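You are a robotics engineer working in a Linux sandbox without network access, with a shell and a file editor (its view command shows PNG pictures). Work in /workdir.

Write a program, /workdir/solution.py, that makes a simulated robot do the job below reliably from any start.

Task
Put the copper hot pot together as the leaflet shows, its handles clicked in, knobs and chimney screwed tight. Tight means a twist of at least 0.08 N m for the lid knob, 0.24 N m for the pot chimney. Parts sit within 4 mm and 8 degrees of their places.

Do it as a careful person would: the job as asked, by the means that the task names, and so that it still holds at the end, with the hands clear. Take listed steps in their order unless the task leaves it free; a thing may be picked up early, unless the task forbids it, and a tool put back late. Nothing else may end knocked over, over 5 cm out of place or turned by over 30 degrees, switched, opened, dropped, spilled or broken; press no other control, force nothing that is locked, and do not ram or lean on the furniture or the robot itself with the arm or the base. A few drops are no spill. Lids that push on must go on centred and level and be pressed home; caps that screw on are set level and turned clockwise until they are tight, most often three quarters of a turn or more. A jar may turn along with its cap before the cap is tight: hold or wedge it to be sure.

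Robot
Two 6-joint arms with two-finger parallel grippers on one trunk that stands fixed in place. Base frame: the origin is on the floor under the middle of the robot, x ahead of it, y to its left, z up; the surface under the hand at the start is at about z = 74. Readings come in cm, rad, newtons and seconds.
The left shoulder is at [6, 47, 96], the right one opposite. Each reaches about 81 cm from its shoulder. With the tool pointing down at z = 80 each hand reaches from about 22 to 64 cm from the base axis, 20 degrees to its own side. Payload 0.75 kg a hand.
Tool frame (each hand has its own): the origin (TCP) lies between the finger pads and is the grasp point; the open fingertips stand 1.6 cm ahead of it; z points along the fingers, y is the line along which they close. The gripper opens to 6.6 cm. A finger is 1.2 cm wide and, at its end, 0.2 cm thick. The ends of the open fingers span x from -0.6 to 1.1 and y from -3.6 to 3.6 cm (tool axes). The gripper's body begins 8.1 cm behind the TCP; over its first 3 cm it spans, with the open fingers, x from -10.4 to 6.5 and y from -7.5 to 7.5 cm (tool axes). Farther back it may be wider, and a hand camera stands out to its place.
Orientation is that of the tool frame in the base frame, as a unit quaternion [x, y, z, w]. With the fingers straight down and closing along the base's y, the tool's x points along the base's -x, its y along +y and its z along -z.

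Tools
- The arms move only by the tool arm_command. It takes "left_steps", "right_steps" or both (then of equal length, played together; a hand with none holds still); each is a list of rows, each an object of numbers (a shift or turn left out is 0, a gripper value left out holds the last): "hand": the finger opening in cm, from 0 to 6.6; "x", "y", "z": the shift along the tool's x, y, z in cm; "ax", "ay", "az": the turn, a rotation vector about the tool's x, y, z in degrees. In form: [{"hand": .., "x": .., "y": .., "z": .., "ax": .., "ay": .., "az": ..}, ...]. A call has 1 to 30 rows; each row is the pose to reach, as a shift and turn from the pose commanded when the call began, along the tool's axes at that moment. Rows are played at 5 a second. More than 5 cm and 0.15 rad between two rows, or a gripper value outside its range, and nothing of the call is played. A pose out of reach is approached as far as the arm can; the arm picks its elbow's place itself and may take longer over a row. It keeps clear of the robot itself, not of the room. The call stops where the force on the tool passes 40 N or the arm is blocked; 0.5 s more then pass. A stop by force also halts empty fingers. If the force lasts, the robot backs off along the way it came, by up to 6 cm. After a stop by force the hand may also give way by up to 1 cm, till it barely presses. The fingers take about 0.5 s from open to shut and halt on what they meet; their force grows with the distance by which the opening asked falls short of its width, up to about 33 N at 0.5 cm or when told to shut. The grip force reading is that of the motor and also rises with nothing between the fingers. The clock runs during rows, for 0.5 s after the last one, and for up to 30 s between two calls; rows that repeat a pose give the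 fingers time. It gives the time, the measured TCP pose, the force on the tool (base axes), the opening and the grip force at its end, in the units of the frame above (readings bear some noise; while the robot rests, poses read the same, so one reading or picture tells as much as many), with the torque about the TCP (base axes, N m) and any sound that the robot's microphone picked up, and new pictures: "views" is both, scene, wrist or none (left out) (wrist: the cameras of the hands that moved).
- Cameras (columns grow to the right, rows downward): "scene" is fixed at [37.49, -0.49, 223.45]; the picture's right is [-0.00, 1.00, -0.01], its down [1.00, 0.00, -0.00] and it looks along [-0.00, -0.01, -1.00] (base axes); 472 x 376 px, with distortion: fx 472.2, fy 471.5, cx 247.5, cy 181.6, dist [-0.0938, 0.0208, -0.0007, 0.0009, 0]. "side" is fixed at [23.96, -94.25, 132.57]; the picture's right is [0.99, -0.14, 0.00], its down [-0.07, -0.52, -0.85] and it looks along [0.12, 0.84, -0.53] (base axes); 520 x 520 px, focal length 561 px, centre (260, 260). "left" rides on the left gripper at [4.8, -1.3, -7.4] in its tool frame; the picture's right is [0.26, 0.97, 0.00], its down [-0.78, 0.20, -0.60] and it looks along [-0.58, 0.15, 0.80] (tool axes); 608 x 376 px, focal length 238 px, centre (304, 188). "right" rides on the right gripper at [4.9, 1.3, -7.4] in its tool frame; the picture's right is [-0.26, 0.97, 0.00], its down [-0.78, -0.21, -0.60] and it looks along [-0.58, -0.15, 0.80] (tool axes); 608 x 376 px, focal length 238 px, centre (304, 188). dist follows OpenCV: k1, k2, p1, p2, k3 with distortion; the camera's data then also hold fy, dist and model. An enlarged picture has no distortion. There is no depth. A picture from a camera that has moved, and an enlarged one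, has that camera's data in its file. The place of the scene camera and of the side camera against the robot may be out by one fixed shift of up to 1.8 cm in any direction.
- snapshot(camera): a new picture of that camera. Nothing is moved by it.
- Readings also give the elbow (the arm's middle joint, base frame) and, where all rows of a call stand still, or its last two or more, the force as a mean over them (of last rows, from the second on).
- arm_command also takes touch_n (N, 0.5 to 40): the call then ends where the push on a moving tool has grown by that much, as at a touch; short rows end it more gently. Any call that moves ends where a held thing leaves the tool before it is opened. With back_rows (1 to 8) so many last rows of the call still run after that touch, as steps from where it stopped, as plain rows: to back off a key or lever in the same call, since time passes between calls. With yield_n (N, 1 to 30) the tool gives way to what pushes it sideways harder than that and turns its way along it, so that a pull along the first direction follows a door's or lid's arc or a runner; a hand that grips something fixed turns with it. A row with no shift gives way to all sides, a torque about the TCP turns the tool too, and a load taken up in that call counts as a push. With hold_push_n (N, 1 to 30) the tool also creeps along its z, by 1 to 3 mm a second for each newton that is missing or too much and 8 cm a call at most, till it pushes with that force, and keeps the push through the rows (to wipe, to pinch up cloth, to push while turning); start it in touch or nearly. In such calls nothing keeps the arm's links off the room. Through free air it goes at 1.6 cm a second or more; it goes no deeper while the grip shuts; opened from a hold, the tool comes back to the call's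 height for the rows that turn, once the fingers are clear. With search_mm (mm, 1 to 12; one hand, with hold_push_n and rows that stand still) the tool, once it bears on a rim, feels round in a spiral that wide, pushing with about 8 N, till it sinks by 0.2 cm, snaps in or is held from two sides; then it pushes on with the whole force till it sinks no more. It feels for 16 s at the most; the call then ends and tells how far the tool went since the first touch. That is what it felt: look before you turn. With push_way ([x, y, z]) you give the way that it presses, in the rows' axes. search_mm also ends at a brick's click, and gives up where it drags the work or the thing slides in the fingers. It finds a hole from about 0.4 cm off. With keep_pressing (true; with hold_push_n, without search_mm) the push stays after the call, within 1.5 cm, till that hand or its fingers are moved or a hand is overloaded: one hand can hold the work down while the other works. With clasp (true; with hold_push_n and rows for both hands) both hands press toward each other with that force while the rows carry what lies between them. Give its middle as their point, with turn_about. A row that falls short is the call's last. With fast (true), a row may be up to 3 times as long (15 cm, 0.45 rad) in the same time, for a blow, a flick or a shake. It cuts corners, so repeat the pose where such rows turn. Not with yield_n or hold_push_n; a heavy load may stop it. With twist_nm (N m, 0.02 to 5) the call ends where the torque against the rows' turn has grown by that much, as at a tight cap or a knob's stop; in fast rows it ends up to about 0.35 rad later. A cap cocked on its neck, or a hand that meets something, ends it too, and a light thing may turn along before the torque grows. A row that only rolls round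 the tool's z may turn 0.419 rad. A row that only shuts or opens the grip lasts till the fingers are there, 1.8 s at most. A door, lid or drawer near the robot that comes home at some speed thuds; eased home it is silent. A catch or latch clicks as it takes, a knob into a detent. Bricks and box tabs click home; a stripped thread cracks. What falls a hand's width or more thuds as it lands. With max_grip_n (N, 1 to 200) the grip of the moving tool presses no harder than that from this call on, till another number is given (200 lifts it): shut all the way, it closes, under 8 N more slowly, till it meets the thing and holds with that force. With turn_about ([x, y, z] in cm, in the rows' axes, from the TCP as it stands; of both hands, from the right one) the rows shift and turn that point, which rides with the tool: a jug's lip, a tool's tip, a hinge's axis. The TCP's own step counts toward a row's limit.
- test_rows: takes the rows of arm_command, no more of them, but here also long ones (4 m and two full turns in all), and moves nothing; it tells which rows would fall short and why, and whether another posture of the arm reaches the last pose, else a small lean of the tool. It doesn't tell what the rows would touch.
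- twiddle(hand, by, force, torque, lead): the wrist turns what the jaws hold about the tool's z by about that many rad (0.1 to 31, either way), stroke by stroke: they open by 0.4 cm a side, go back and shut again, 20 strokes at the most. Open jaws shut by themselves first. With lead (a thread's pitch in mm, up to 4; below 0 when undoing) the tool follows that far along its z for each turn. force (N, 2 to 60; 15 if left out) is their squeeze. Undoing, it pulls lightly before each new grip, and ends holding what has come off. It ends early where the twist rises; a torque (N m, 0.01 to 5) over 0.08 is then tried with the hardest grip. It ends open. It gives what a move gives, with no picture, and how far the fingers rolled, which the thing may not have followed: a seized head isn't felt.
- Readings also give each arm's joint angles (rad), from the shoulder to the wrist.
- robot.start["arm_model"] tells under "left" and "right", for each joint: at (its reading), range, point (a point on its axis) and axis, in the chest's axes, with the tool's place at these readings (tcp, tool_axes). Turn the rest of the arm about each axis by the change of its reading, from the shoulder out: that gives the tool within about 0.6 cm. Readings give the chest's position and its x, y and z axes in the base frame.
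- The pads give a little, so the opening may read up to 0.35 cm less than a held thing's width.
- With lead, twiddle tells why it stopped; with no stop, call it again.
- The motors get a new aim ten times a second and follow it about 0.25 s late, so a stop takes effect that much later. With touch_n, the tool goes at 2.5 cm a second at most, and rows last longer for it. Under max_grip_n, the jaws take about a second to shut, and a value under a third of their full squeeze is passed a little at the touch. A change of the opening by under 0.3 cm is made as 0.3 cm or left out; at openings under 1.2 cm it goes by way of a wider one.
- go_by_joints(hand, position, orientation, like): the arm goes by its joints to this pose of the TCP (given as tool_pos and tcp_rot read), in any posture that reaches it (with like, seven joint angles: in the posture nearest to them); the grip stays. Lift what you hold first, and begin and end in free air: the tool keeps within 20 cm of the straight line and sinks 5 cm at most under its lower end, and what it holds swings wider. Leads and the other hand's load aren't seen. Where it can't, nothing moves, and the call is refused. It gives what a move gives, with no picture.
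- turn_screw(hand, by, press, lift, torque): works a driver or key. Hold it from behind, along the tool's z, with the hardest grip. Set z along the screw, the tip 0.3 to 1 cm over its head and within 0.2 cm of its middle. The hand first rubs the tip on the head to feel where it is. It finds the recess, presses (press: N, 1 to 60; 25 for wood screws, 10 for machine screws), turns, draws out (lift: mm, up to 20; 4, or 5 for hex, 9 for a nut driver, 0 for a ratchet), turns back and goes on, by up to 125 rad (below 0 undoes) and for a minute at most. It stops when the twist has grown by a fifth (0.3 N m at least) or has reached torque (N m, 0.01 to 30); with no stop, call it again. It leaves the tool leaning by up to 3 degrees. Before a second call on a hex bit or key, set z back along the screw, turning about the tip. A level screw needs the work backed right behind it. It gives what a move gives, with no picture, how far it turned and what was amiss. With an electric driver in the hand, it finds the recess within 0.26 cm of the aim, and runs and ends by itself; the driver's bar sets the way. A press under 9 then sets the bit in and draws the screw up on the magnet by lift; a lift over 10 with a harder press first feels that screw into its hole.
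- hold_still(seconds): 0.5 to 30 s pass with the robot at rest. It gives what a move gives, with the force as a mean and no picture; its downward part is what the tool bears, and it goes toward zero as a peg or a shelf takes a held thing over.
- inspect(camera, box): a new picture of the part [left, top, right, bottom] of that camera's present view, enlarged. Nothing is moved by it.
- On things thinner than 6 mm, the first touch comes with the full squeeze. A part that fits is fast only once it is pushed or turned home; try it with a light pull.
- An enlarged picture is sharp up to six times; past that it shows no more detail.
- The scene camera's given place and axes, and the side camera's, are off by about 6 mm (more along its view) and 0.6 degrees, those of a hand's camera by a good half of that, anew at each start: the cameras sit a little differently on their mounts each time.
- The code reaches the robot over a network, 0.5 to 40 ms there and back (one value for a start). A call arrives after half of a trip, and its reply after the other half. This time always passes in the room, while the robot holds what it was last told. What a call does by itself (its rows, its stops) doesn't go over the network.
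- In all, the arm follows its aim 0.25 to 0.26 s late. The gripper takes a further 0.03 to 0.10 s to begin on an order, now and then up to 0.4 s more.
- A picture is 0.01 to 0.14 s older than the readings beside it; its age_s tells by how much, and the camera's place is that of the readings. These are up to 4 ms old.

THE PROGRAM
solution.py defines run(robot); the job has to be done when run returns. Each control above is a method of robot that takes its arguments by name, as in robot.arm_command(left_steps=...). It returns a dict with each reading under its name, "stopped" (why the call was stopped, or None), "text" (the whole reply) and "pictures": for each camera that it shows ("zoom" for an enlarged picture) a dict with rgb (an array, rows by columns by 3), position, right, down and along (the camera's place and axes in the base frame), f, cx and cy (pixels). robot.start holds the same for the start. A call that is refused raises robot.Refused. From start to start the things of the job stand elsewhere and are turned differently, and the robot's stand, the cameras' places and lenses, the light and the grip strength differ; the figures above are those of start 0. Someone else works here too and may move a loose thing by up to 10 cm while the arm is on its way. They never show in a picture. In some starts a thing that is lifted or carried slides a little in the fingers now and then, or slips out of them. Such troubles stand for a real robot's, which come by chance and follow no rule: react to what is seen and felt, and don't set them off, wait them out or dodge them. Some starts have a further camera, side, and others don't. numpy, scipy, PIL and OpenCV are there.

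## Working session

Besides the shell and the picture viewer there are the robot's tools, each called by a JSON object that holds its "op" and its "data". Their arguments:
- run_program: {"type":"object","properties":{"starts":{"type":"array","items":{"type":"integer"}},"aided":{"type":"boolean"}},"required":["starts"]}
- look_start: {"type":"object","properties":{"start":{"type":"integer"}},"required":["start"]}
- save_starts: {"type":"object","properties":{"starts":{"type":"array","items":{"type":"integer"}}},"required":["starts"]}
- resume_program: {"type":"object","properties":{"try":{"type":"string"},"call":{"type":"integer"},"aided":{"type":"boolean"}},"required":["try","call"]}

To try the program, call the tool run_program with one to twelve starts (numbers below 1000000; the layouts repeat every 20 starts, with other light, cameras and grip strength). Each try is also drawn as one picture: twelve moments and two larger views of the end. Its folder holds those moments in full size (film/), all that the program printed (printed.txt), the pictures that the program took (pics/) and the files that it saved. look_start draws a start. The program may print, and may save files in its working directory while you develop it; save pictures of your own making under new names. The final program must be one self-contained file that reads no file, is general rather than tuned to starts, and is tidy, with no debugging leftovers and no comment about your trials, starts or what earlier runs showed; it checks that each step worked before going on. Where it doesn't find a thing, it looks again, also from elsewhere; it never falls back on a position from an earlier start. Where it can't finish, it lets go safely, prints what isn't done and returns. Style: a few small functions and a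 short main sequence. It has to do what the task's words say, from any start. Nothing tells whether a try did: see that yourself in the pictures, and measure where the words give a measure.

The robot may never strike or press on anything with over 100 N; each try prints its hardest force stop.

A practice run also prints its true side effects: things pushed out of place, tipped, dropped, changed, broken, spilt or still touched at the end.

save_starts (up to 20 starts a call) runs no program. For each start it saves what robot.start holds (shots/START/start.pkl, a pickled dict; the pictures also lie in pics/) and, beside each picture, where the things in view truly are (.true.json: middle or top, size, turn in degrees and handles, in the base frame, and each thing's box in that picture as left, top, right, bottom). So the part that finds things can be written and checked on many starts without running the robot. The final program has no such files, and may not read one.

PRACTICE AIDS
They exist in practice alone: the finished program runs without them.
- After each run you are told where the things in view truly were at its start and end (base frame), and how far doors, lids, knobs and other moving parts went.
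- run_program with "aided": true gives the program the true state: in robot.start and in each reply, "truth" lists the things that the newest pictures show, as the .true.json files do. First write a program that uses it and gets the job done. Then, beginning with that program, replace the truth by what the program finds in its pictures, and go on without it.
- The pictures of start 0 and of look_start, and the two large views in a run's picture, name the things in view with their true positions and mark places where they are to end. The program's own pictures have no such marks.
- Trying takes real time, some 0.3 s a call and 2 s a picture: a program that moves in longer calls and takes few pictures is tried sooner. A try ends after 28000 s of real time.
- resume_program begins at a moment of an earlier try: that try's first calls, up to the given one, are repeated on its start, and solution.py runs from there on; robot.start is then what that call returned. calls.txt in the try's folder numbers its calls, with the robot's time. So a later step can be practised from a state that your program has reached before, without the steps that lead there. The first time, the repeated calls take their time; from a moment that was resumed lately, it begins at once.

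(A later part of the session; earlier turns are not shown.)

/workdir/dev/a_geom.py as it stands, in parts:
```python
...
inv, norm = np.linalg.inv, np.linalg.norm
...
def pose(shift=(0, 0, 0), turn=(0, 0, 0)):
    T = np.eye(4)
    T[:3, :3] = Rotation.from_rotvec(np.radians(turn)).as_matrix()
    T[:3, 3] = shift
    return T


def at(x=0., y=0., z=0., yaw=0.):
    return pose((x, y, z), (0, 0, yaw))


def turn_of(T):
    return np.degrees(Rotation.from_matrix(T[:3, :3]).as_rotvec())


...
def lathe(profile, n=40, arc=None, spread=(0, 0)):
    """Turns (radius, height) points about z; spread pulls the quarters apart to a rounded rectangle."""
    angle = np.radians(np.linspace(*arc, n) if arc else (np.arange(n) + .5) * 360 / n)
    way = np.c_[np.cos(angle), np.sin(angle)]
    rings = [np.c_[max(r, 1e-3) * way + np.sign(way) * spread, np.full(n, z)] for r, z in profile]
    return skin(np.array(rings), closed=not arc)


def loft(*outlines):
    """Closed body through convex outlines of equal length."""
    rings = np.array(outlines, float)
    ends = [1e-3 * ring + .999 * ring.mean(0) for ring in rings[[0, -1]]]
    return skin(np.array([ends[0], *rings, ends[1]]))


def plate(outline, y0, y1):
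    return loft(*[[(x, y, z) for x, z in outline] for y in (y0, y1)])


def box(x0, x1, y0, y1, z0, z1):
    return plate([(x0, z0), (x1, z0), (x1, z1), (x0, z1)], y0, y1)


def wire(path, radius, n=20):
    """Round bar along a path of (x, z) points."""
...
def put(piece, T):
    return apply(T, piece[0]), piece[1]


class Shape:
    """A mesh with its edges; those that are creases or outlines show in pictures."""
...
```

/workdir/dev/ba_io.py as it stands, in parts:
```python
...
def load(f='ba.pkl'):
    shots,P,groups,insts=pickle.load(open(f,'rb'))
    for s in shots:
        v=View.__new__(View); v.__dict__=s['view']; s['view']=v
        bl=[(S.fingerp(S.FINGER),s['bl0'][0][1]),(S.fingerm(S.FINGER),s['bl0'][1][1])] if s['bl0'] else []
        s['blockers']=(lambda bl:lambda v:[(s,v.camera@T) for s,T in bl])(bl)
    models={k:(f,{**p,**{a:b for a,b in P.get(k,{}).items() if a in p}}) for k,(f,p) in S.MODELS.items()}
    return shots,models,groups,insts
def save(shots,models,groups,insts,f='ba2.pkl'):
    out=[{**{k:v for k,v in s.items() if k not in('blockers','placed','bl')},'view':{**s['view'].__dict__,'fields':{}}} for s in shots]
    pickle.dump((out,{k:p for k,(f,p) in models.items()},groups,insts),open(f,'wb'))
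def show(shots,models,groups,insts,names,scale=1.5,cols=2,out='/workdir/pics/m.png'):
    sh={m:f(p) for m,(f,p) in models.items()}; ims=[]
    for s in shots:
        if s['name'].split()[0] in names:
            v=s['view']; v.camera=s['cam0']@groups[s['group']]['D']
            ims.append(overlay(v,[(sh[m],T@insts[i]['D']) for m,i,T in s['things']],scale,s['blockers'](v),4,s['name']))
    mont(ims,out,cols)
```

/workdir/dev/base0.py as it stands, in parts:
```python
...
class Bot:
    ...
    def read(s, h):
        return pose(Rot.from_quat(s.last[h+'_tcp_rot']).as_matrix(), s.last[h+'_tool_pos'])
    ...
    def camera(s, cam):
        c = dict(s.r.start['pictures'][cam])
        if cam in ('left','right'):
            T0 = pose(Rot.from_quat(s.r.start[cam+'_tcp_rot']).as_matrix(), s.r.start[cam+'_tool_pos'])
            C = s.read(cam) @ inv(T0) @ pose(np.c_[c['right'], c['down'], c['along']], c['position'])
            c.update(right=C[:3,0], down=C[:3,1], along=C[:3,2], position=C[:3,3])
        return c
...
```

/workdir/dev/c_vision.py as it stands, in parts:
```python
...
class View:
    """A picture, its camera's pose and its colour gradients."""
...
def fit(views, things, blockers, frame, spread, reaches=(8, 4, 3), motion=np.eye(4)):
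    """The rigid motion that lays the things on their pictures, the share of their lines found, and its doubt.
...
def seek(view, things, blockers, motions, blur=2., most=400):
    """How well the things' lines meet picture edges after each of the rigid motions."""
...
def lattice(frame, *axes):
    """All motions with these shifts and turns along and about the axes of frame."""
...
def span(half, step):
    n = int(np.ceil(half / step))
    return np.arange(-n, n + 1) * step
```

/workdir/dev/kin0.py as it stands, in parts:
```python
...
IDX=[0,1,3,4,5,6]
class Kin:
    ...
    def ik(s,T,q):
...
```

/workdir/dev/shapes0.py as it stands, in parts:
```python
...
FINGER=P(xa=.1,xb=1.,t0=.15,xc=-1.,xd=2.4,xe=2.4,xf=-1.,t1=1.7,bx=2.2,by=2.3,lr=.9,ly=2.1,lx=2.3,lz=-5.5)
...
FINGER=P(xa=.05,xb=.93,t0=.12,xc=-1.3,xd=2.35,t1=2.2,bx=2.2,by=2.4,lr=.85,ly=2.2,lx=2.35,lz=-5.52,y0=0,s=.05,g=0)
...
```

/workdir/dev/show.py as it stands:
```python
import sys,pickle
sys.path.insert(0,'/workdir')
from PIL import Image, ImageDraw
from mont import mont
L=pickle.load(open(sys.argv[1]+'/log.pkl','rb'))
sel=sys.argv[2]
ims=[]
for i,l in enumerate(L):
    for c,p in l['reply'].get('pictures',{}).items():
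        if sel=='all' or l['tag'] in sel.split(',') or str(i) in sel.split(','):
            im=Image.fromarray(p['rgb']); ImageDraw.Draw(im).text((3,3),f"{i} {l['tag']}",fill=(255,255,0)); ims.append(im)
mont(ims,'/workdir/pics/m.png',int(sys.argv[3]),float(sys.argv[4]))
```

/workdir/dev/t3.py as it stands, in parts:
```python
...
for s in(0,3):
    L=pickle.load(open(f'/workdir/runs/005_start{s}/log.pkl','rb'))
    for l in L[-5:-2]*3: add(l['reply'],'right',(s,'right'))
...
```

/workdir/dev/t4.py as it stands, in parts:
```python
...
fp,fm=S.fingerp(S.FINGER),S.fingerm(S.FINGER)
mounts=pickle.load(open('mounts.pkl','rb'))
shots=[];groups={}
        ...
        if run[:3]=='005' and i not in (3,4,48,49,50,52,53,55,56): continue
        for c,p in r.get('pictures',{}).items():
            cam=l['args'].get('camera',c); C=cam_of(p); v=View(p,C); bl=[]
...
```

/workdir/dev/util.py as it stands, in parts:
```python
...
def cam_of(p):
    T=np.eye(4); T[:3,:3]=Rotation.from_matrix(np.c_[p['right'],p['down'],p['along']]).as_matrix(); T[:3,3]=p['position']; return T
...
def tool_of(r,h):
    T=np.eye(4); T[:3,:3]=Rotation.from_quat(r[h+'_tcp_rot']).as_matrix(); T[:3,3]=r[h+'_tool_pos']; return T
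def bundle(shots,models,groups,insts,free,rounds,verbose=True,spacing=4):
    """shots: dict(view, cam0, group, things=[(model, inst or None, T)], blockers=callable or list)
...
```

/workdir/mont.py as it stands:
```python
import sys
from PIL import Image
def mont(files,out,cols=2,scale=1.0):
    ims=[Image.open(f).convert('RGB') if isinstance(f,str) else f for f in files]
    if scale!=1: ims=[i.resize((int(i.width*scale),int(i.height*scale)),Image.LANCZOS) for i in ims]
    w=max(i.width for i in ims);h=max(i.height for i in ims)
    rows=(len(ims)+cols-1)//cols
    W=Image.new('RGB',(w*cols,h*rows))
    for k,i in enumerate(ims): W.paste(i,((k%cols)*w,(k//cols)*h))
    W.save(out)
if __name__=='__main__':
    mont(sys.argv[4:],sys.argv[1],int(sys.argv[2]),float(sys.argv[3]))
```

View /workdir/pics/m.png

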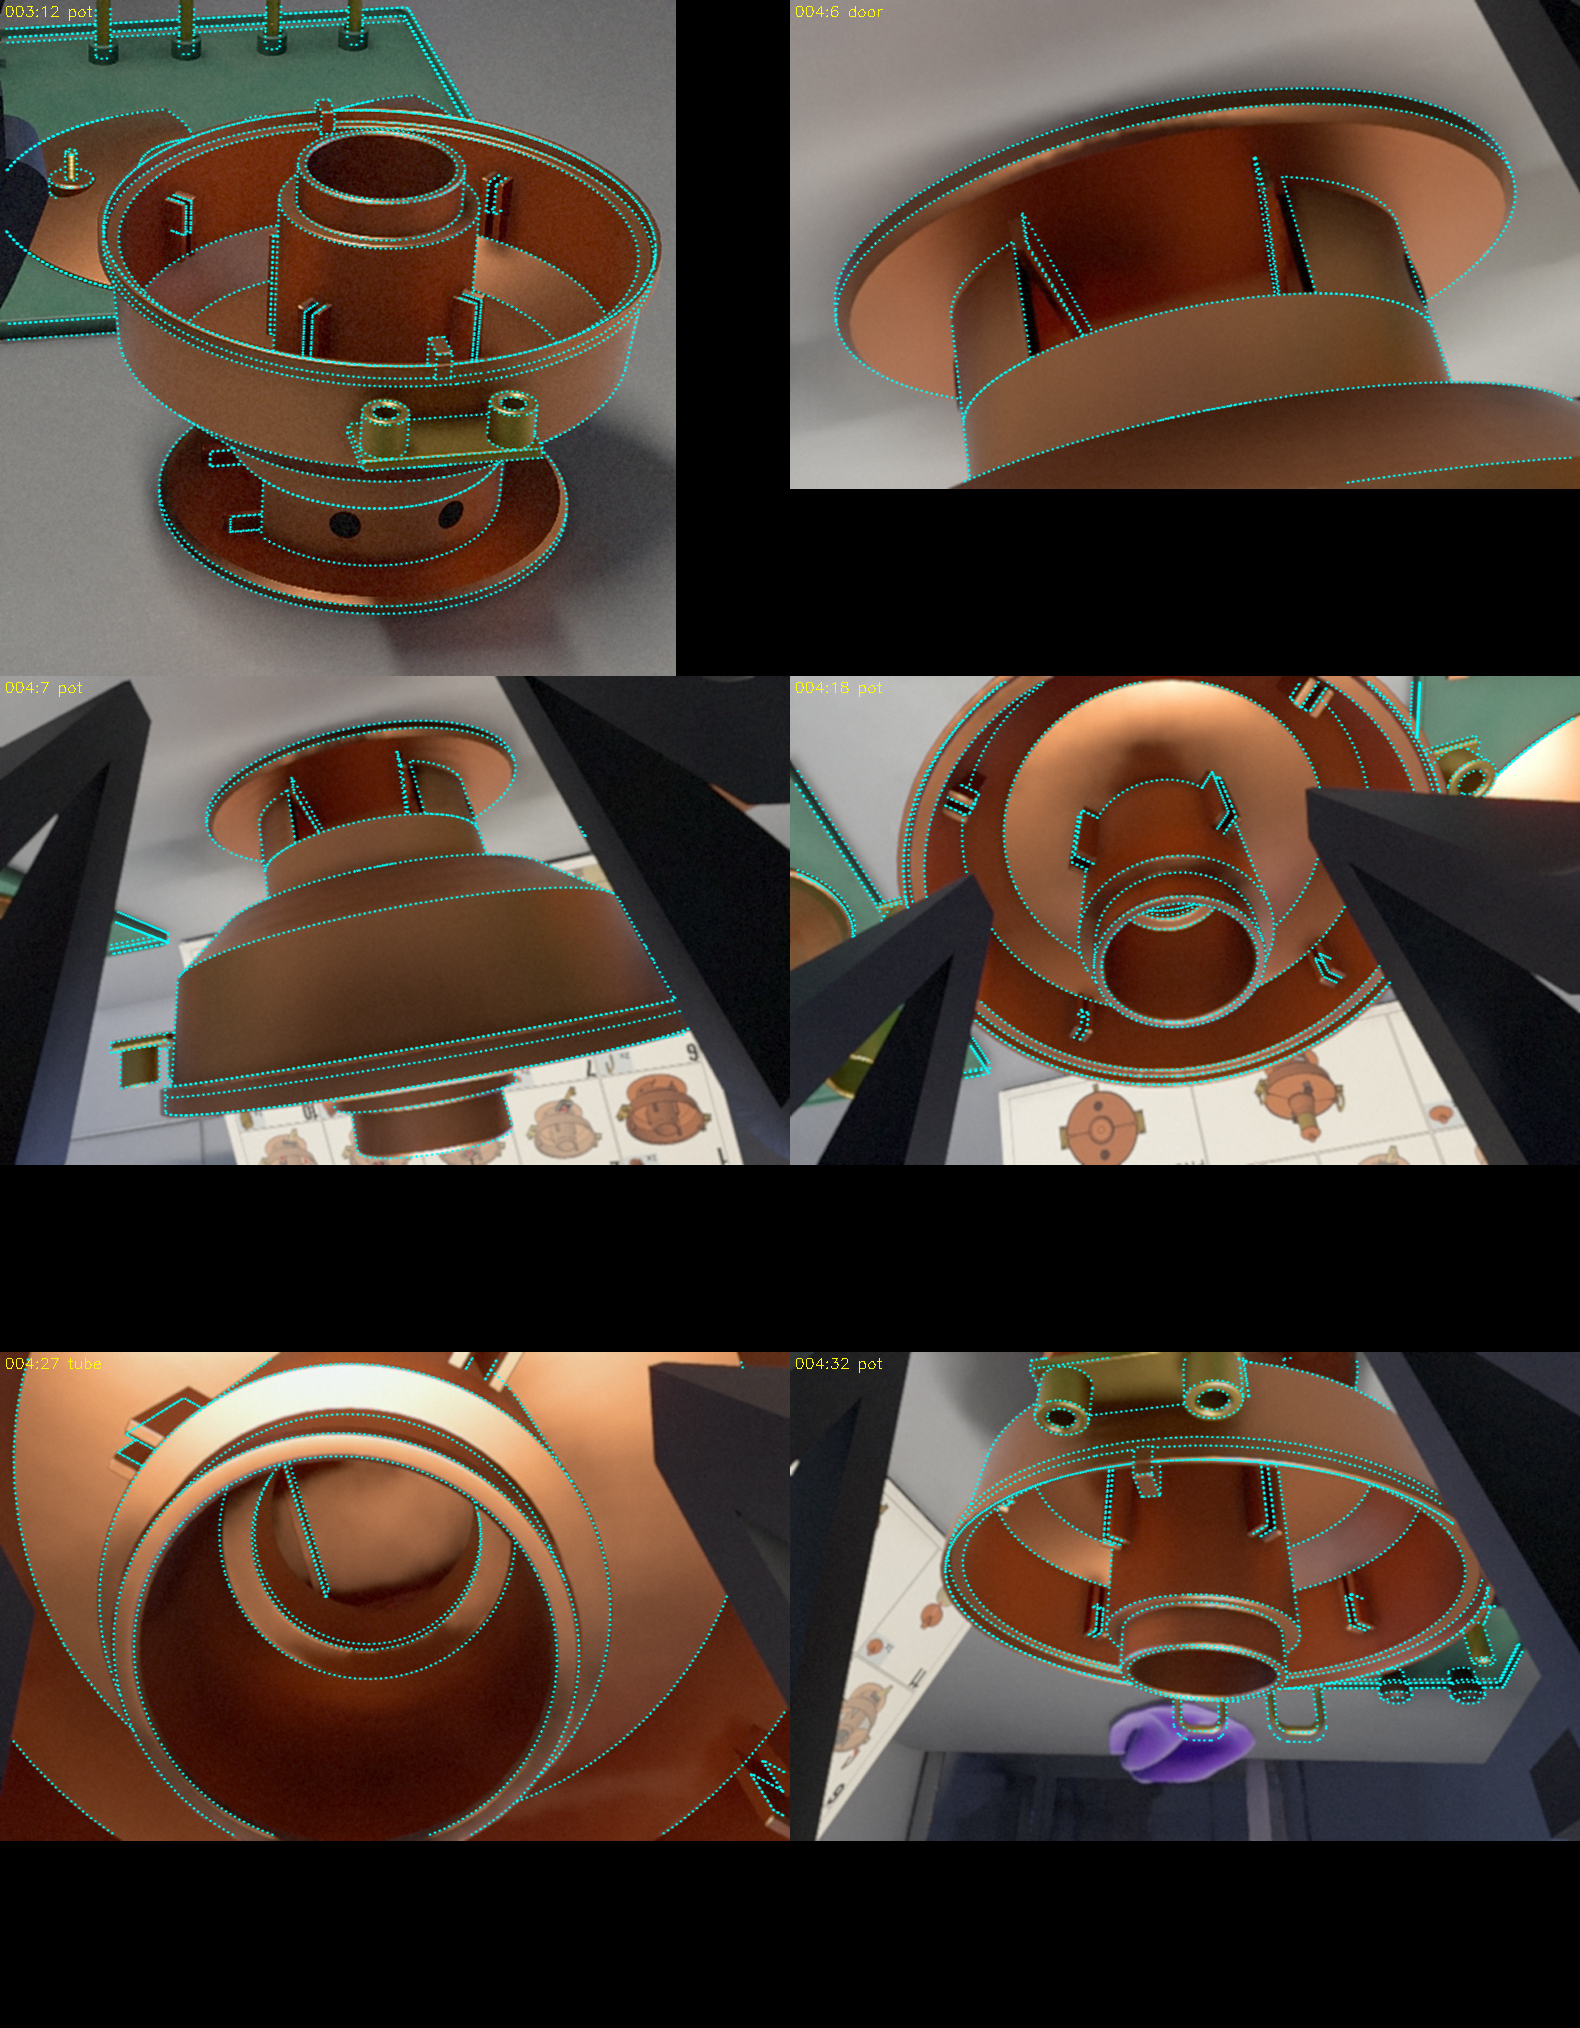

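```bash
cd /workdir/dev
cat > t5.py <<'E'
from ba_io import *
import util
A=shots,models,groups,insts=load('ba2.pkl')
U=lambda m,**k:models[m][1].update(k)
U('pot',footr=8,footz2=.45,stemr=5.4,doorz=3,lipz=11.15,rimr=10.35,rimz=11.9,rimi=10.1,ledgez=11.5,wallr=9.62,w2r=9.25,w2z=7.6,floorr=7.7,floorz=5.95,raily=2.35,railw=.25,rail0=5.8,railz=1.1,gap=.2,ribt=.24,in1=4.55,inz=10.45,out0=8.65,outz0=8.,outz=10.5,platet=.3,lug0=9.2,neckz=14.45,shz=12.95)
U('pan',r=.7,c=.15,h=1.4,w=.3,a=2.2,b=4.4,sz=.25,st=.2,ph=3.15,sw=.75)
U('grate',top=8.2,c=.15); U('lid',t=.2,sz=3.1,bz=1.55,sr=.3); U('handle',h=5.3)
U('chim',br=3.7,r0=3.5,r1=3.35,z1=1.8,r2=2.55,z2=5.2,r3=2.55,z3=6.35,nr=2.15,h=7.4,ni=1.87)
U('cap',z0=.75,z1=.92); U('tray',r=1.4,w=.3,s=.25,a=16.95,b=15.95,h=.85)
fixed=dict(pot='footz railw ribt outz0',pan='c st r',lid='t',tray='r',cap='z0 sr',grate='c',handle='c')
free={m:[k for k in p if k not in fixed.get(m,'').split()] for m,(f,p) in models.items()}
Z=[s for s in shots if s['view'].f>450]
W=[s for s in shots if s['view'].f<=450]
bundle(Z,models,groups,insts,{},[5,3],verbose=False,spacing=6)
bundle(Z,models,groups,insts,free,[3,3,3,3,2,2],spacing=6)
save(*A,'ba3.pkl')
show(*A,['004:19','004:20','004:33','004:27'],1.3,2)
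E
time python3 t5.py
```

```text
reach 3 found 0.478 32028
reach 3 found 0.489 32202
reach 3 found 0.490 32355
reach 3 found 0.492 32375
reach 2 found 0.493 32245
reach 2 found 0.492 32342
pot footr=7.974 footz2=0.354 stemr=5.368 doorz=2.942 stemz=5.067 c1r=7.578(±0.05) c1z=5.560 c2r=9.638 c2z=7.459 c3r=9.937(±0.08) lipz=11.145 rimr=10.336 rimz=11.881 rimi=10.090 ledgez=11.471 wallr=9.585 w2r=9.190 w2z=7.492 floorr=7.646 floorz=5.945 tuber=3.683 shz=13.049 neckr=3.015 neckz=14.495 borer=2.760 seatz=8.365 seatr=2.144 doora=0.319 raily=2.301 rail0=5.949(±0.05) railz=1.107 platex=12.232 platey=3.086 platez=9.594 platet=0.452 lug0=9.139(±0.07) lug1=10.267(±0.05) lugy=0.268 lugz=12.383 sockr=0.795 sockz=10.954 socki=0.352 sockx=11.433 socky=2.193 in1=4.491 gap=0.181 inz=10.249 out0=8.602 outz=10.474
pan h=1.270 w=0.223 a=2.208 b=4.420 sw=0.752 end=8.150(±0.05) sz=0.225 pr=0.798 ph=2.922 pc=0.188 py=7.284
grate ri=1.804 r=2.605 h=0.432 rod=0.481 top=8.184 sw=0.301
coal r=2.051 h=7.523 ri=0.577
div a=2.668 cx=0.672(±0.07) cz=1.924(±0.09) h=5.082(±0.06) t=0.131
lid r=9.962 r1=5.534(±0.24) z1=1.257(±0.06) r2=3.908(±0.16) z2=1.632 ri=3.209 zi=1.596 a=2.290(±0.14) br=1.008 bz=1.476 sr=0.273 sz=3.065 sy=6.455
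chim bi=3.231(±0.25) br=3.684 bz=0.358 r0=3.450 r1=3.433 z1=1.478(±0.12) r2=2.283 z2=5.205(±0.07) r3=2.533 z3=6.327 nr=2.050 h=7.337 ni=1.844
pipe ri=2.283 r=2.530 h=4.953
cap r=2.778 z1=0.872 r2=1.187 z2=1.402(±0.08) nr=0.547(±0.05) z3=1.471(±0.08) z4=2.003(±0.25) kr=0.884 z5=2.177 z6=3.170 tr=0.589 h=3.379
handle x=2.193 h=5.223(±0.06) r=0.384
knob r0=0.975 z0=1.092(±0.06) r=1.367 z1=1.475(±0.05) z2=2.248(±0.05) tr=0.897 h=2.559(±0.05)
tray a=16.934 b=15.946 h=0.839 w=0.244 s=0.350
real	0m43.629s
user	0m54.591s
sys	0m3.239s
```

View /workdir/pics/m.png

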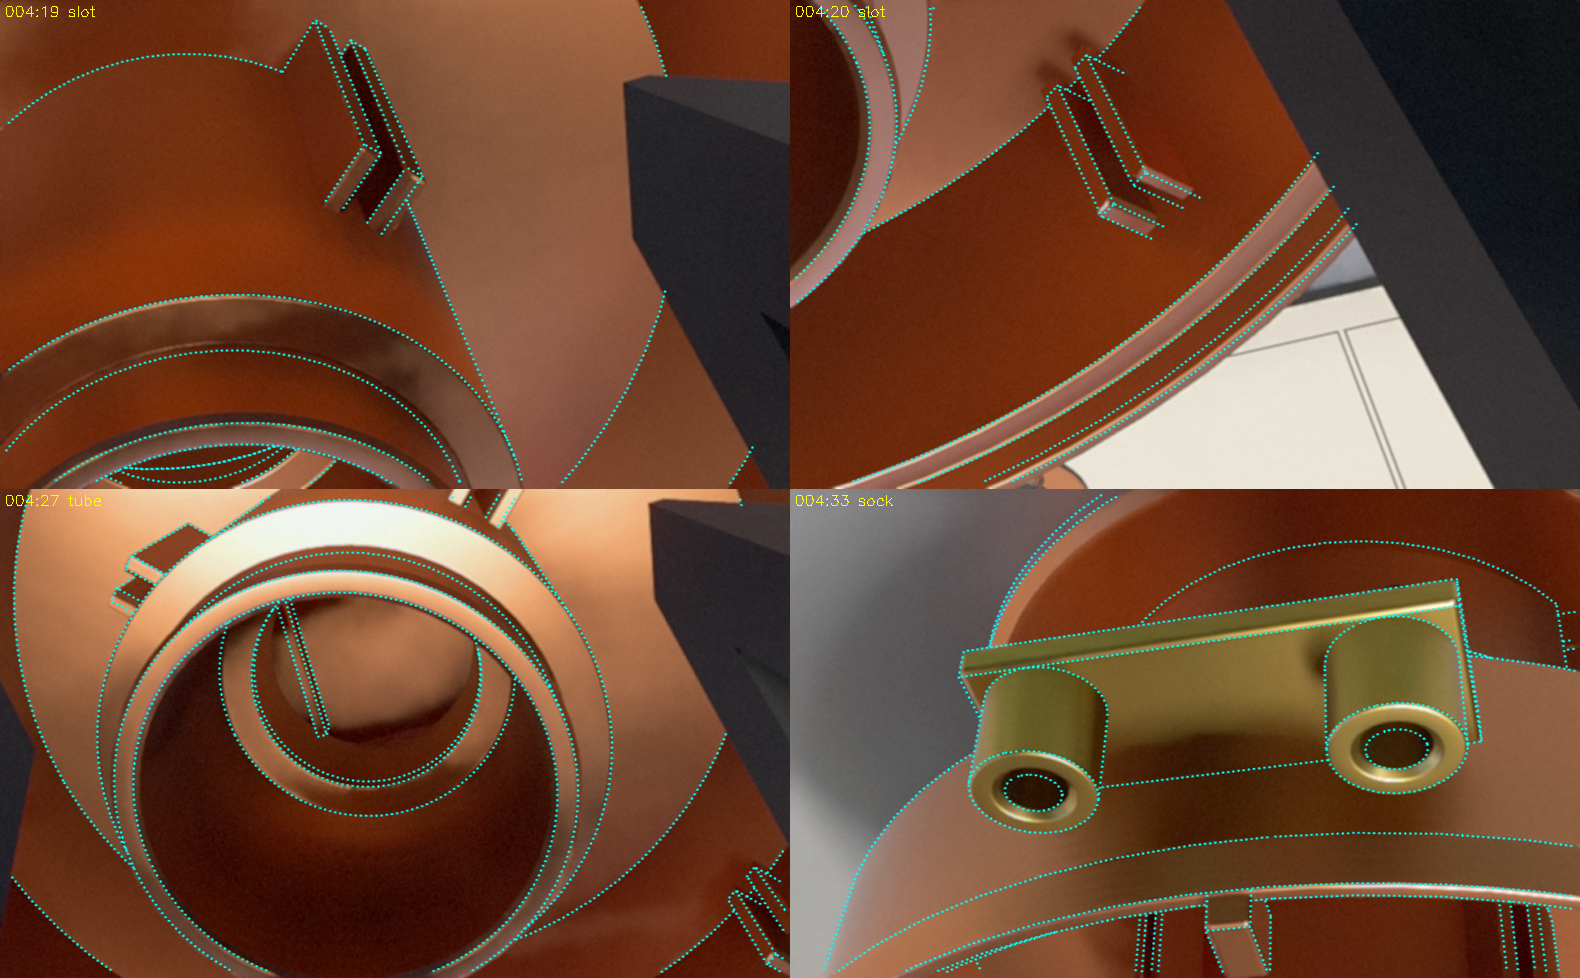

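```bash
cd /workdir/dev; python3 - <<'E'
from ba_io import *
A=load('ba3.pkl')
show(*A,['004:38','004:43','004:49','004:56','004:64','004:66','004:71','004:76','004:88'],1,3)
E
```

```text
(no output)
```

View /workdir/pics/m.png

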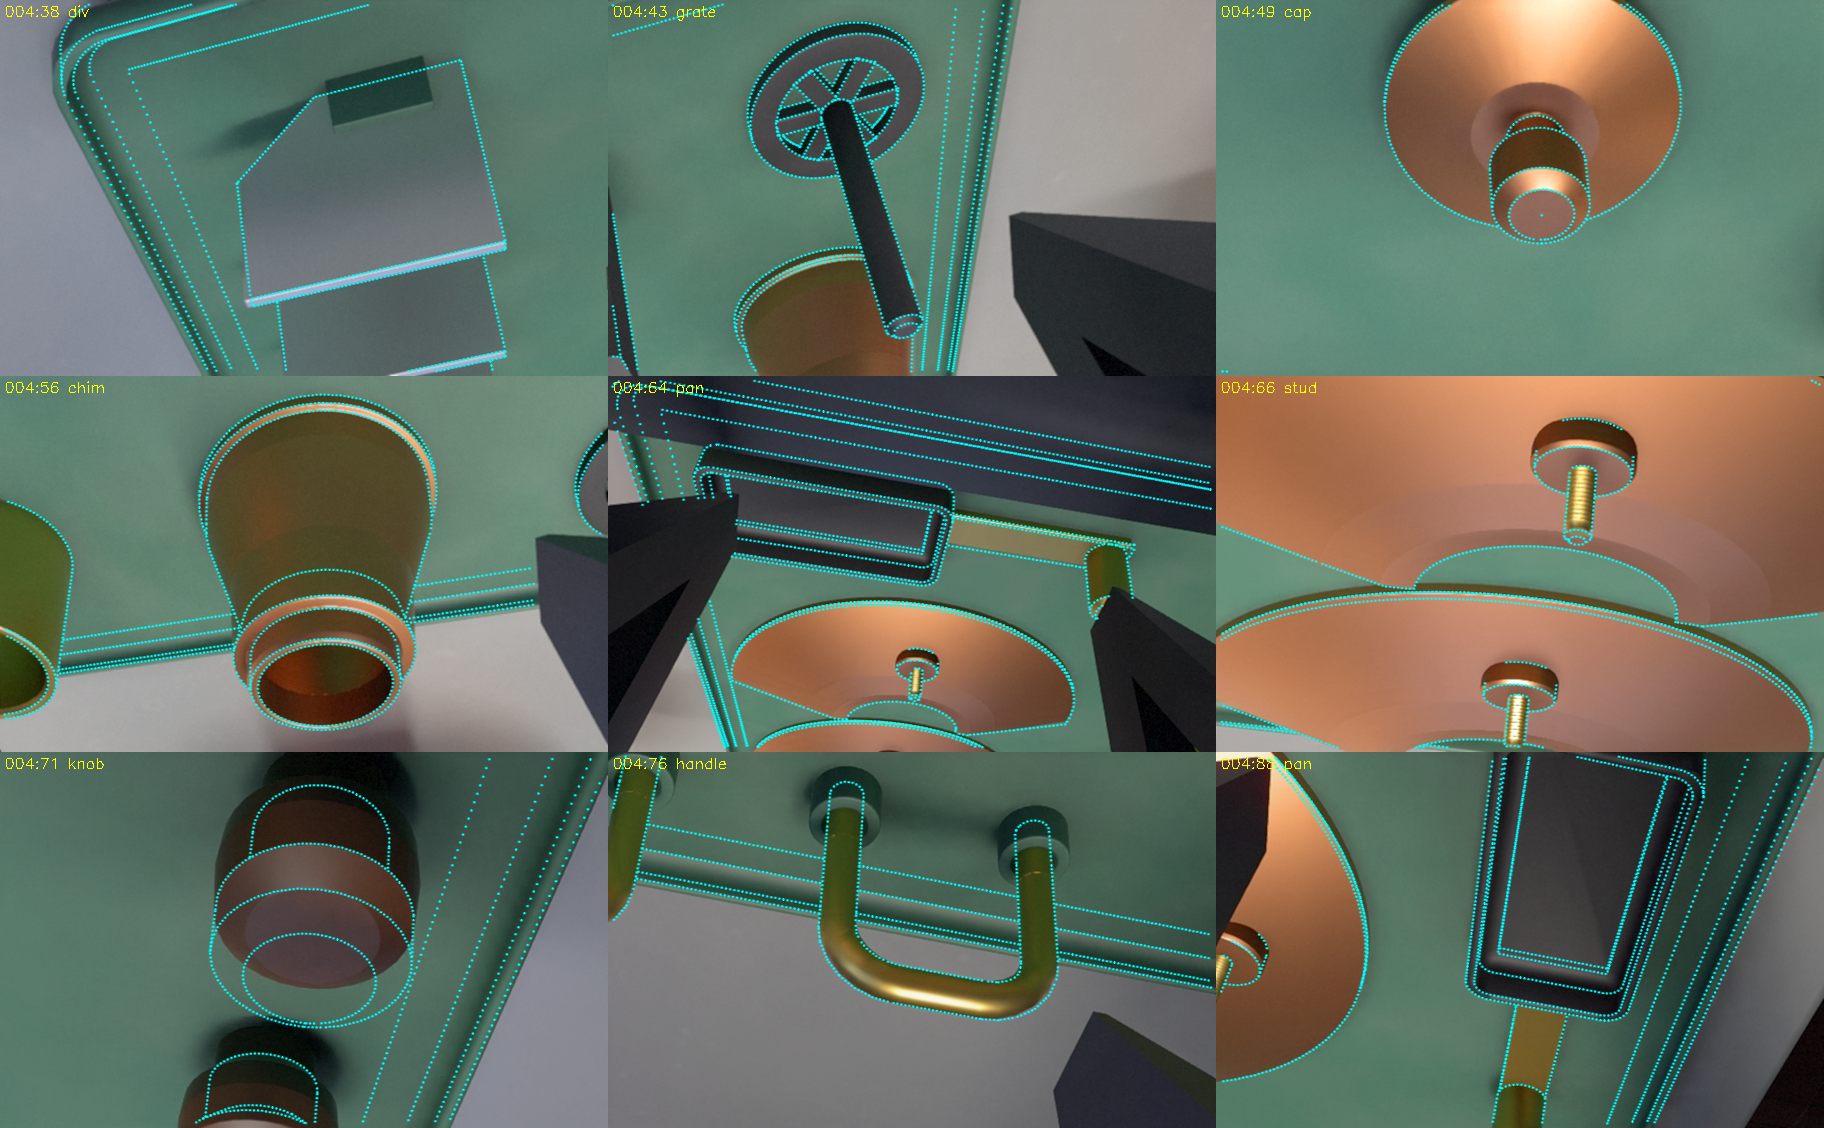

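```bash
cd /workdir/dev; cat > b_shapes.py <<'E'


# ---------------------------------------------------------------- the kit (each shape stands on z = 0)

def pot_shape():
    """The handles lie along x; the door faces -y."""
    pieces = [lathe([(0, 0), (7.98, 0), (7.98, .4), (0, .4)], 64),
              lathe([(5.38, .4), (5.38, 2.95)], arc=(-58, 238)),
              lathe([(5.38, 2.95), (5.38, 5.05), (7.58, 5.56), (9.64, 7.46), (9.94, 11.15), (10.35, 11.15),
                     (10.35, 11.9), (10.09, 11.9), (10.09, 11.48), (9.59, 11.48), (9.19, 7.5), (7.65, 5.95),
                     (3.68, 5.95), (3.68, 13.03), (3.03, 13.03), (3.03, 14.5), (2.76, 14.5), (2.76, 8.38),
                     (2.14, 8.38), (2.14, 8.1)], 64)]
    socket = lathe([(.8, 9.6), (.8, 10.96), (.5, 10.96), (.38, 10.85), (.38, 9.6)], 24)
    for s in (1, -1):
        pieces += [box(s * 2.32, s * 2.57, -5.95, 3, .4, 1.1), box(s * 9.8, s * 12.25, -3.09, 3.09, 9.17, 9.6),
                   box(s * 9.14, s * 10.3, -.27, .27, 11.48, 12.38), *[put(socket, at(s * 11.43, y)) for y in (2.2, -2.2)]]
        ribs = box(3.6, 4.5, s * .19, s * .43, 5.95, 10.4), box(8.6, 9.5, s * .19, s * .43, 8, 10.47)
        pieces += [put(rib, at(yaw=yaw)) for rib in ribs for yaw in (45, 135, 225, 315)]
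    return Shape(*pieces)


def finger_pieces(gap):
    """Blades and knuckles of the two fingers, in the tool's frame."""
    def slab(*levels):
        return loft(*[[(a, .168 - .101 * z, z), (b, .168 - .101 * z, z), (b, y, z), (a, y, z)] for a, b, y, z in levels])

    pieces = [slab((-.13, .85, .16, 1.6), (-2.47, 2.11, 3.03, -4.8)), slab((-2.47, 2.11, 3.03, -4.8), (-2, 2.3, 3, -7.4)),
              put(lathe([(0, .7), (1, .7), (1, 2.7), (0, 2.7)], 24), pose((1.82, 0, -5.03), (-90, 0, 0)))]
    return [((v + (0, gap / 2, 0)) * (1, s, 1), f) for v, f in pieces for s in (1, -1)]


BEND = [(2.2, 0), (2.2, 1)] + [(.93 + 1.27 * np.cos(a), 3.98 + 1.27 * np.sin(a)) for a in np.linspace(0, np.pi / 2, 7)]
SHAPES = {
    "pot": pot_shape(),
    "tray": Shape(lathe([(1.4, 0), (1.4, .84), (1.15, .84), (.9, .4)], 32, spread=(15.54, 14.55))),
    "pan": Shape(put(lathe([(0, 0), (.55, 0), (.7, .15), (.7, 1.3), (.45, 1.3), (.45, .4)], 24, spread=(1.5, 3.71)), at(0, 3.59)),
                 box(-.75, .75, -8.08, -.8, .02, .22),
                 put(lathe([(.8, .22), (.8, 2.85), (.6, 3.05), (0, 3.05)], 24), at(0, -7.26))),
    "grate": Shape(lathe([(1.8, 0), (2.6, 0), (2.6, .43), (1.8, .43), (1.8, 0)]),
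                   lathe([(.48, .43), (.48, 8.04), (.33, 8.19), (0, 8.19)], 24),
                   *[put(box(-1.82, 1.82, -.3, .3, 0, .43), at(yaw=yaw)) for yaw in (0, 60, 120)]),
    "charcoal": Shape(lathe([(0, 0), (2.05, 0), (2.05, 7.5), (0, 7.5)], 6), lathe([(.58, 7.5), (.58, 7.51)], 24)),
    "divider": Shape(plate([(-2.7, 0), (.7, 0), (2.7, 1.95), (2.7, 5.1), (-2.7, 5.1)], -.13, .13)),
    "handle": Shape(wire(BEND + [(-x, z) for x, z in BEND[::-1]], .39)),
    "lid": Shape(lathe([(9.96, 0), (9.96, .2), (5.53, 1.26), (3.9, 1.63), (3.21, 1.6), (3.21, 1.4), (9.96, 0)], arc=(-177.7, -2.3)),
                 put(lathe([(1.01, .8), (1.01, 1.5), (.28, 1.5), (.28, 2.97), (.18, 3.07), (0, 3.07)], 24), at(0, -6.46))),
    "knob": Shape(lathe([(0, 0), (.98, 0), (.98, 1.05), (1.38, 1.45), (1.38, 2.22), (.9, 2.58), (0, 2.58)], 32)),
    "chimney": Shape(lathe([(3.2, 0), (3.68, 0), (3.68, .36), (3.45, .36), (3.43, 1.5), (2.53, 4.9), (2.53, 6.33),
                            (2.08, 6.33), (2.08, 7.35), (1.85, 7.35), (1.85, 5), (3.2, 1.5), (3.2, 0)])),
    "pipe": Shape(lathe([(2.28, 0), (2.53, 0), (2.53, 4.98), (2.28, 4.98), (2.28, 0)])),
    "cap": Shape(lathe([(0, 0), (2.03, 0), (2.03, .75), (2.78, .75), (2.78, .88), (1.19, 1.4), (.55, 1.47), (.55, 2),
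                        (.88, 2.18), (.88, 3.17), (.59, 3.38), (0, 3.38)])),
}
E
cat >> util.py <<'E'
exec(open('/workdir/dev/b_shapes.py').read())
NAMES={'copper hot pot':'pot','ash pan':'pan','fire grate':'grate','charcoal stick':'charcoal','broth divider':'divider','half lid':'lid','draught pipe':'pipe','damper cap':'cap','loop handle':'handle','lid knob':'knob','pot chimney':'chimney'}
def truth_things(s):
    import glob
    seen={}
    for f in glob.glob(f'/workdir/shots/{s%20}/pics/*.true.json'):
        for t in json.load(open(f))['things']: seen[t['name'],tuple(t['centre'])]=t
    out=[]
    for k in sorted(seen):
        t=seen[k]; n=NAMES[t['name']]; T=at(*t['centre'][:2],t['foot_top_z'][0],t['yaw'])
        if n=='lid': T=T@at(0,5.02)
        if n=='handle': T=T@at(yaw=90)
        out.append((n,T))
    return out
E
cat > t6.py <<'E'
from util import *
from kin0 import *
import sys
s=int(sys.argv[1])
L=pickle.load(open(f'/workdir/runs/005_start{s}/log.pkl','rb'))
k=Kin(L[0]['reply'],'right'); mount=pickle.load(open('mounts.pkl','rb'))[s,'right']
placed=[(SHAPES[n],T) for n,T in truth_things(s)]
F=Shape(*finger_pieces(6.6)); D=None; f=lambda a:' '.join('%6.1f'%x for x in a)
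for l in L[3:-6]:
    r=l['reply']
    if 'right_tool_pos' in r: last=r
    if 'right' not in r.get('pictures',{}): continue
    p=r['pictures']['right']; C=cam_of(p); Tr=tool_of(last,'right'); M=inv(Tr)@C@mount
    v=View(p,C); B=lambda:[(F,v.camera@inv(M))]
    if D is None or l['tag'] in('yaw','away'):
        mo=lattice(C,[0],[0],[0],span(7,.4),span(7,.4),span(4,2)); v.camera=inv(mo[seek(v,placed,B(),mo,3).argmax()])@C; n=3
    else: v.camera=C@D; n=1
    for it in range(n):
        m,fd,sd=fit([v],placed,B(),v.camera,[1,1,1,3,3,3],(8,4,3)); v.camera=inv(m)@v.camera
    D=inv(C)@v.camera; Tt=v.camera@inv(M); q=np.array(last['right_joint angles'])[IDX]
    print(l['tag'].ljust(4),'%.2f'%fd,'dxyz',f(10*(Tt-Tr)[:3,3]),'rot',f(turn_of(Tt@inv(Tr))),'dq',f(1000*(k.ik(Tt,q)-k.ik(Tr,q))))
E
time python3 t6.py 0 > o0.txt & python3 t6.py 3 > o3.txt; wait; awk 'NR<4||NR%3==0||NR>47' o0.txt;  awk 'NR%5==0||NR>47' o3.txt
```

```text
big  0.49 dxyz   -0.0    4.0   -0.4 rot    0.9   -2.0   -1.4 dq   11.3  -18.2   32.1  -14.8  -49.8   36.3
big  0.50 dxyz    0.4    4.6   -0.3 rot    0.9   -2.0   -1.4 dq   11.3  -14.0   24.9  -14.6  -46.1   37.2
hold 0.50 dxyz    0.4    4.7   -0.7 rot    1.0   -1.9   -1.4 dq   11.1  -13.3   25.1  -13.7  -47.1   37.0
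z-   0.49 dxyz    0.4    4.7   -0.6 rot    0.9   -1.9   -1.4 dq   11.3  -12.6   23.7  -14.4  -45.9   37.4
z-   0.49 dxyz    0.3    4.4   -0.6 rot    1.0   -1.9   -1.4 dq   10.8  -13.9   25.8  -13.5  -47.3   36.6
z+   0.49 dxyz    0.3    4.4   -0.7 rot    1.0   -1.9   -1.3 dq   10.9  -13.6   25.7  -13.6  -47.2   36.5
z+   0.49 dxyz    0.3    4.6   -1.0 rot    0.9   -2.0   -1.3 dq   11.7  -13.5   26.3  -15.0  -48.5   37.2
z-   0.49 dxyz    0.5    4.3   -0.7 rot    0.9   -1.9   -1.4 dq   10.6  -13.7   25.7  -13.9  -46.9   36.4
z-   0.48 dxyz    0.3    4.5   -0.7 rot    1.0   -1.9   -1.3 dq   11.0  -13.3   25.3  -13.8  -47.3   36.5
x-   0.48 dxyz    0.3    4.4   -0.7 rot    1.0   -2.0   -1.3 dq   10.9  -14.0   26.2  -14.0  -48.0   36.6
x-   0.46 dxyz    0.0    4.5   -1.0 rot    1.0   -1.9   -1.3 dq   11.0  -12.5   24.3  -12.8  -46.4   35.8
x+   0.47 dxyz   -0.0    4.4   -0.8 rot    1.0   -1.9   -1.3 dq   11.2  -14.3   26.8  -13.3  -48.1   36.3
y-   0.49 dxyz    0.5    4.6   -0.4 rot    1.0   -1.9   -1.3 dq   10.5  -13.0   23.6  -12.8  -46.4   36.1
y-   0.47 dxyz    0.1    4.1   -0.7 rot    1.0   -1.9   -1.3 dq   10.2  -14.8   27.2  -11.8  -48.3   34.9
y+   0.47 dxyz    0.4    4.0   -1.1 rot    1.0   -1.9   -1.3 dq    9.4  -13.6   26.4  -11.4  -48.1   34.1
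y+   0.49 dxyz    0.2    4.4   -1.0 rot    1.0   -1.9   -1.3 dq   10.7  -13.8   27.1  -13.0  -48.6   36.2
y-   0.48 dxyz    0.6    4.0   -0.8 rot    1.0   -1.9   -1.3 dq    8.9  -13.7   25.8  -10.8  -47.6   33.6
yaw  0.49 dxyz    1.1    5.2   -0.8 rot    0.9   -1.7   -1.0 dq    9.8   -6.4   12.9  -10.4  -38.2   30.0
yaw  0.49 dxyz    0.3    6.1   -1.1 rot    0.9   -2.0   -1.3 dq   13.2   -8.3   17.0  -12.9  -43.8   39.0
yaw  0.49 dxyz    1.1    5.1   -0.8 rot    0.9   -1.7   -1.1 dq    9.8   -6.8   13.8  -10.6  -38.9   31.0
yaw  0.47 dxyz    0.1    4.0   -0.9 rot    1.0   -2.0   -1.3 dq   10.3  -15.0   27.8  -12.0  -48.7   35.6
yaw  0.50 dxyz   -0.2    4.3   -0.7 rot    0.6   -1.8   -1.4 dq   12.2  -10.7   20.2  -14.9  -39.1   39.8
yaw  0.46 dxyz   -1.9    4.0   -1.7 rot    0.6   -2.3   -1.3 dq   16.7  -18.4   36.7  -21.1  -52.8   44.0
yaw  0.47 dxyz    0.4    4.0   -1.0 rot    1.0   -1.9   -1.3 dq    9.5  -13.5   25.8  -11.3  -47.6   34.4
z-   0.52 dxyz    1.6   -7.9    3.3 rot    0.1    3.8   -6.0 dq  -31.5   36.0  -76.9   55.7   83.9   80.1
z-   0.53 dxyz    1.3   -7.6    4.0 rot    0.1    3.8   -6.1 dq  -30.9   28.3  -63.8   55.1   78.1   80.3
z+   0.53 dxyz    1.4   -8.1    2.6 rot    0.1    3.9   -5.9 dq  -31.7   31.4  -65.5   55.9   77.5   79.6
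z-   0.52 dxyz    1.2   -8.1    3.1 rot    0.1    3.9   -6.0 dq  -31.3   31.8  -67.8   55.6   80.7   80.2
x-   0.52 dxyz    1.7   -7.6    3.4 rot    0.1    3.9   -6.2 dq  -32.5   26.9  -58.7   57.4   75.3   78.3
x+   0.53 dxyz    1.5   -8.0    2.2 rot    0.2    4.2   -6.1 dq  -32.9   28.6  -58.5   58.1   76.0   78.0
y-   0.53 dxyz    1.3   -7.1    3.6 rot    0.2    3.8   -6.2 dq  -30.8   27.5  -60.6   55.7   75.9   80.1
y+   0.52 dxyz    1.0   -7.7    2.2 rot    0.1    3.9   -6.1 dq  -30.7   26.6  -54.7   54.2   73.0   80.4
y-   0.53 dxyz    1.4   -7.2    3.6 rot    0.2    3.8   -6.2 dq  -31.1   27.4  -60.4   55.8   75.8   80.1
yaw  0.55 dxyz    1.2   -6.7    3.8 rot    0.0    4.0   -6.1 dq  -30.9   32.1  -69.1   56.0   84.6   75.9
yaw  0.54 dxyz   -0.1   -6.8    3.1 rot    0.2    3.7   -6.2 dq  -28.7   19.0  -42.6   54.4   65.3   79.7
yaw  0.55 dxyz    0.9   -6.9    3.8 rot    0.0    4.0   -6.1 dq  -30.4   28.0  -61.2   55.5   80.1   76.4
yaw  0.54 dxyz    1.5   -7.2    3.2 rot    0.2    3.9   -6.3 dq  -31.8   27.5  -58.6   56.0   75.6   78.8
yaw  0.52 dxyz    1.4   -7.5    3.0 rot   -0.1    3.9   -6.1 dq  -30.7   28.6  -59.9   52.1   78.8   77.0
yaw  0.34 dxyz    5.1   -8.1    2.9 rot   -3.5    2.3    1.8 dq  -10.6   76.6 -149.2  -17.8  144.6  -43.4
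yaw  0.55 dxyz    1.3   -7.2    2.7 rot    0.2    4.0   -6.3 dq  -31.5   26.5  -55.2   56.1   73.3   79.4
real	0m36.129s
user	0m35.448s
sys	0m0.399s
```

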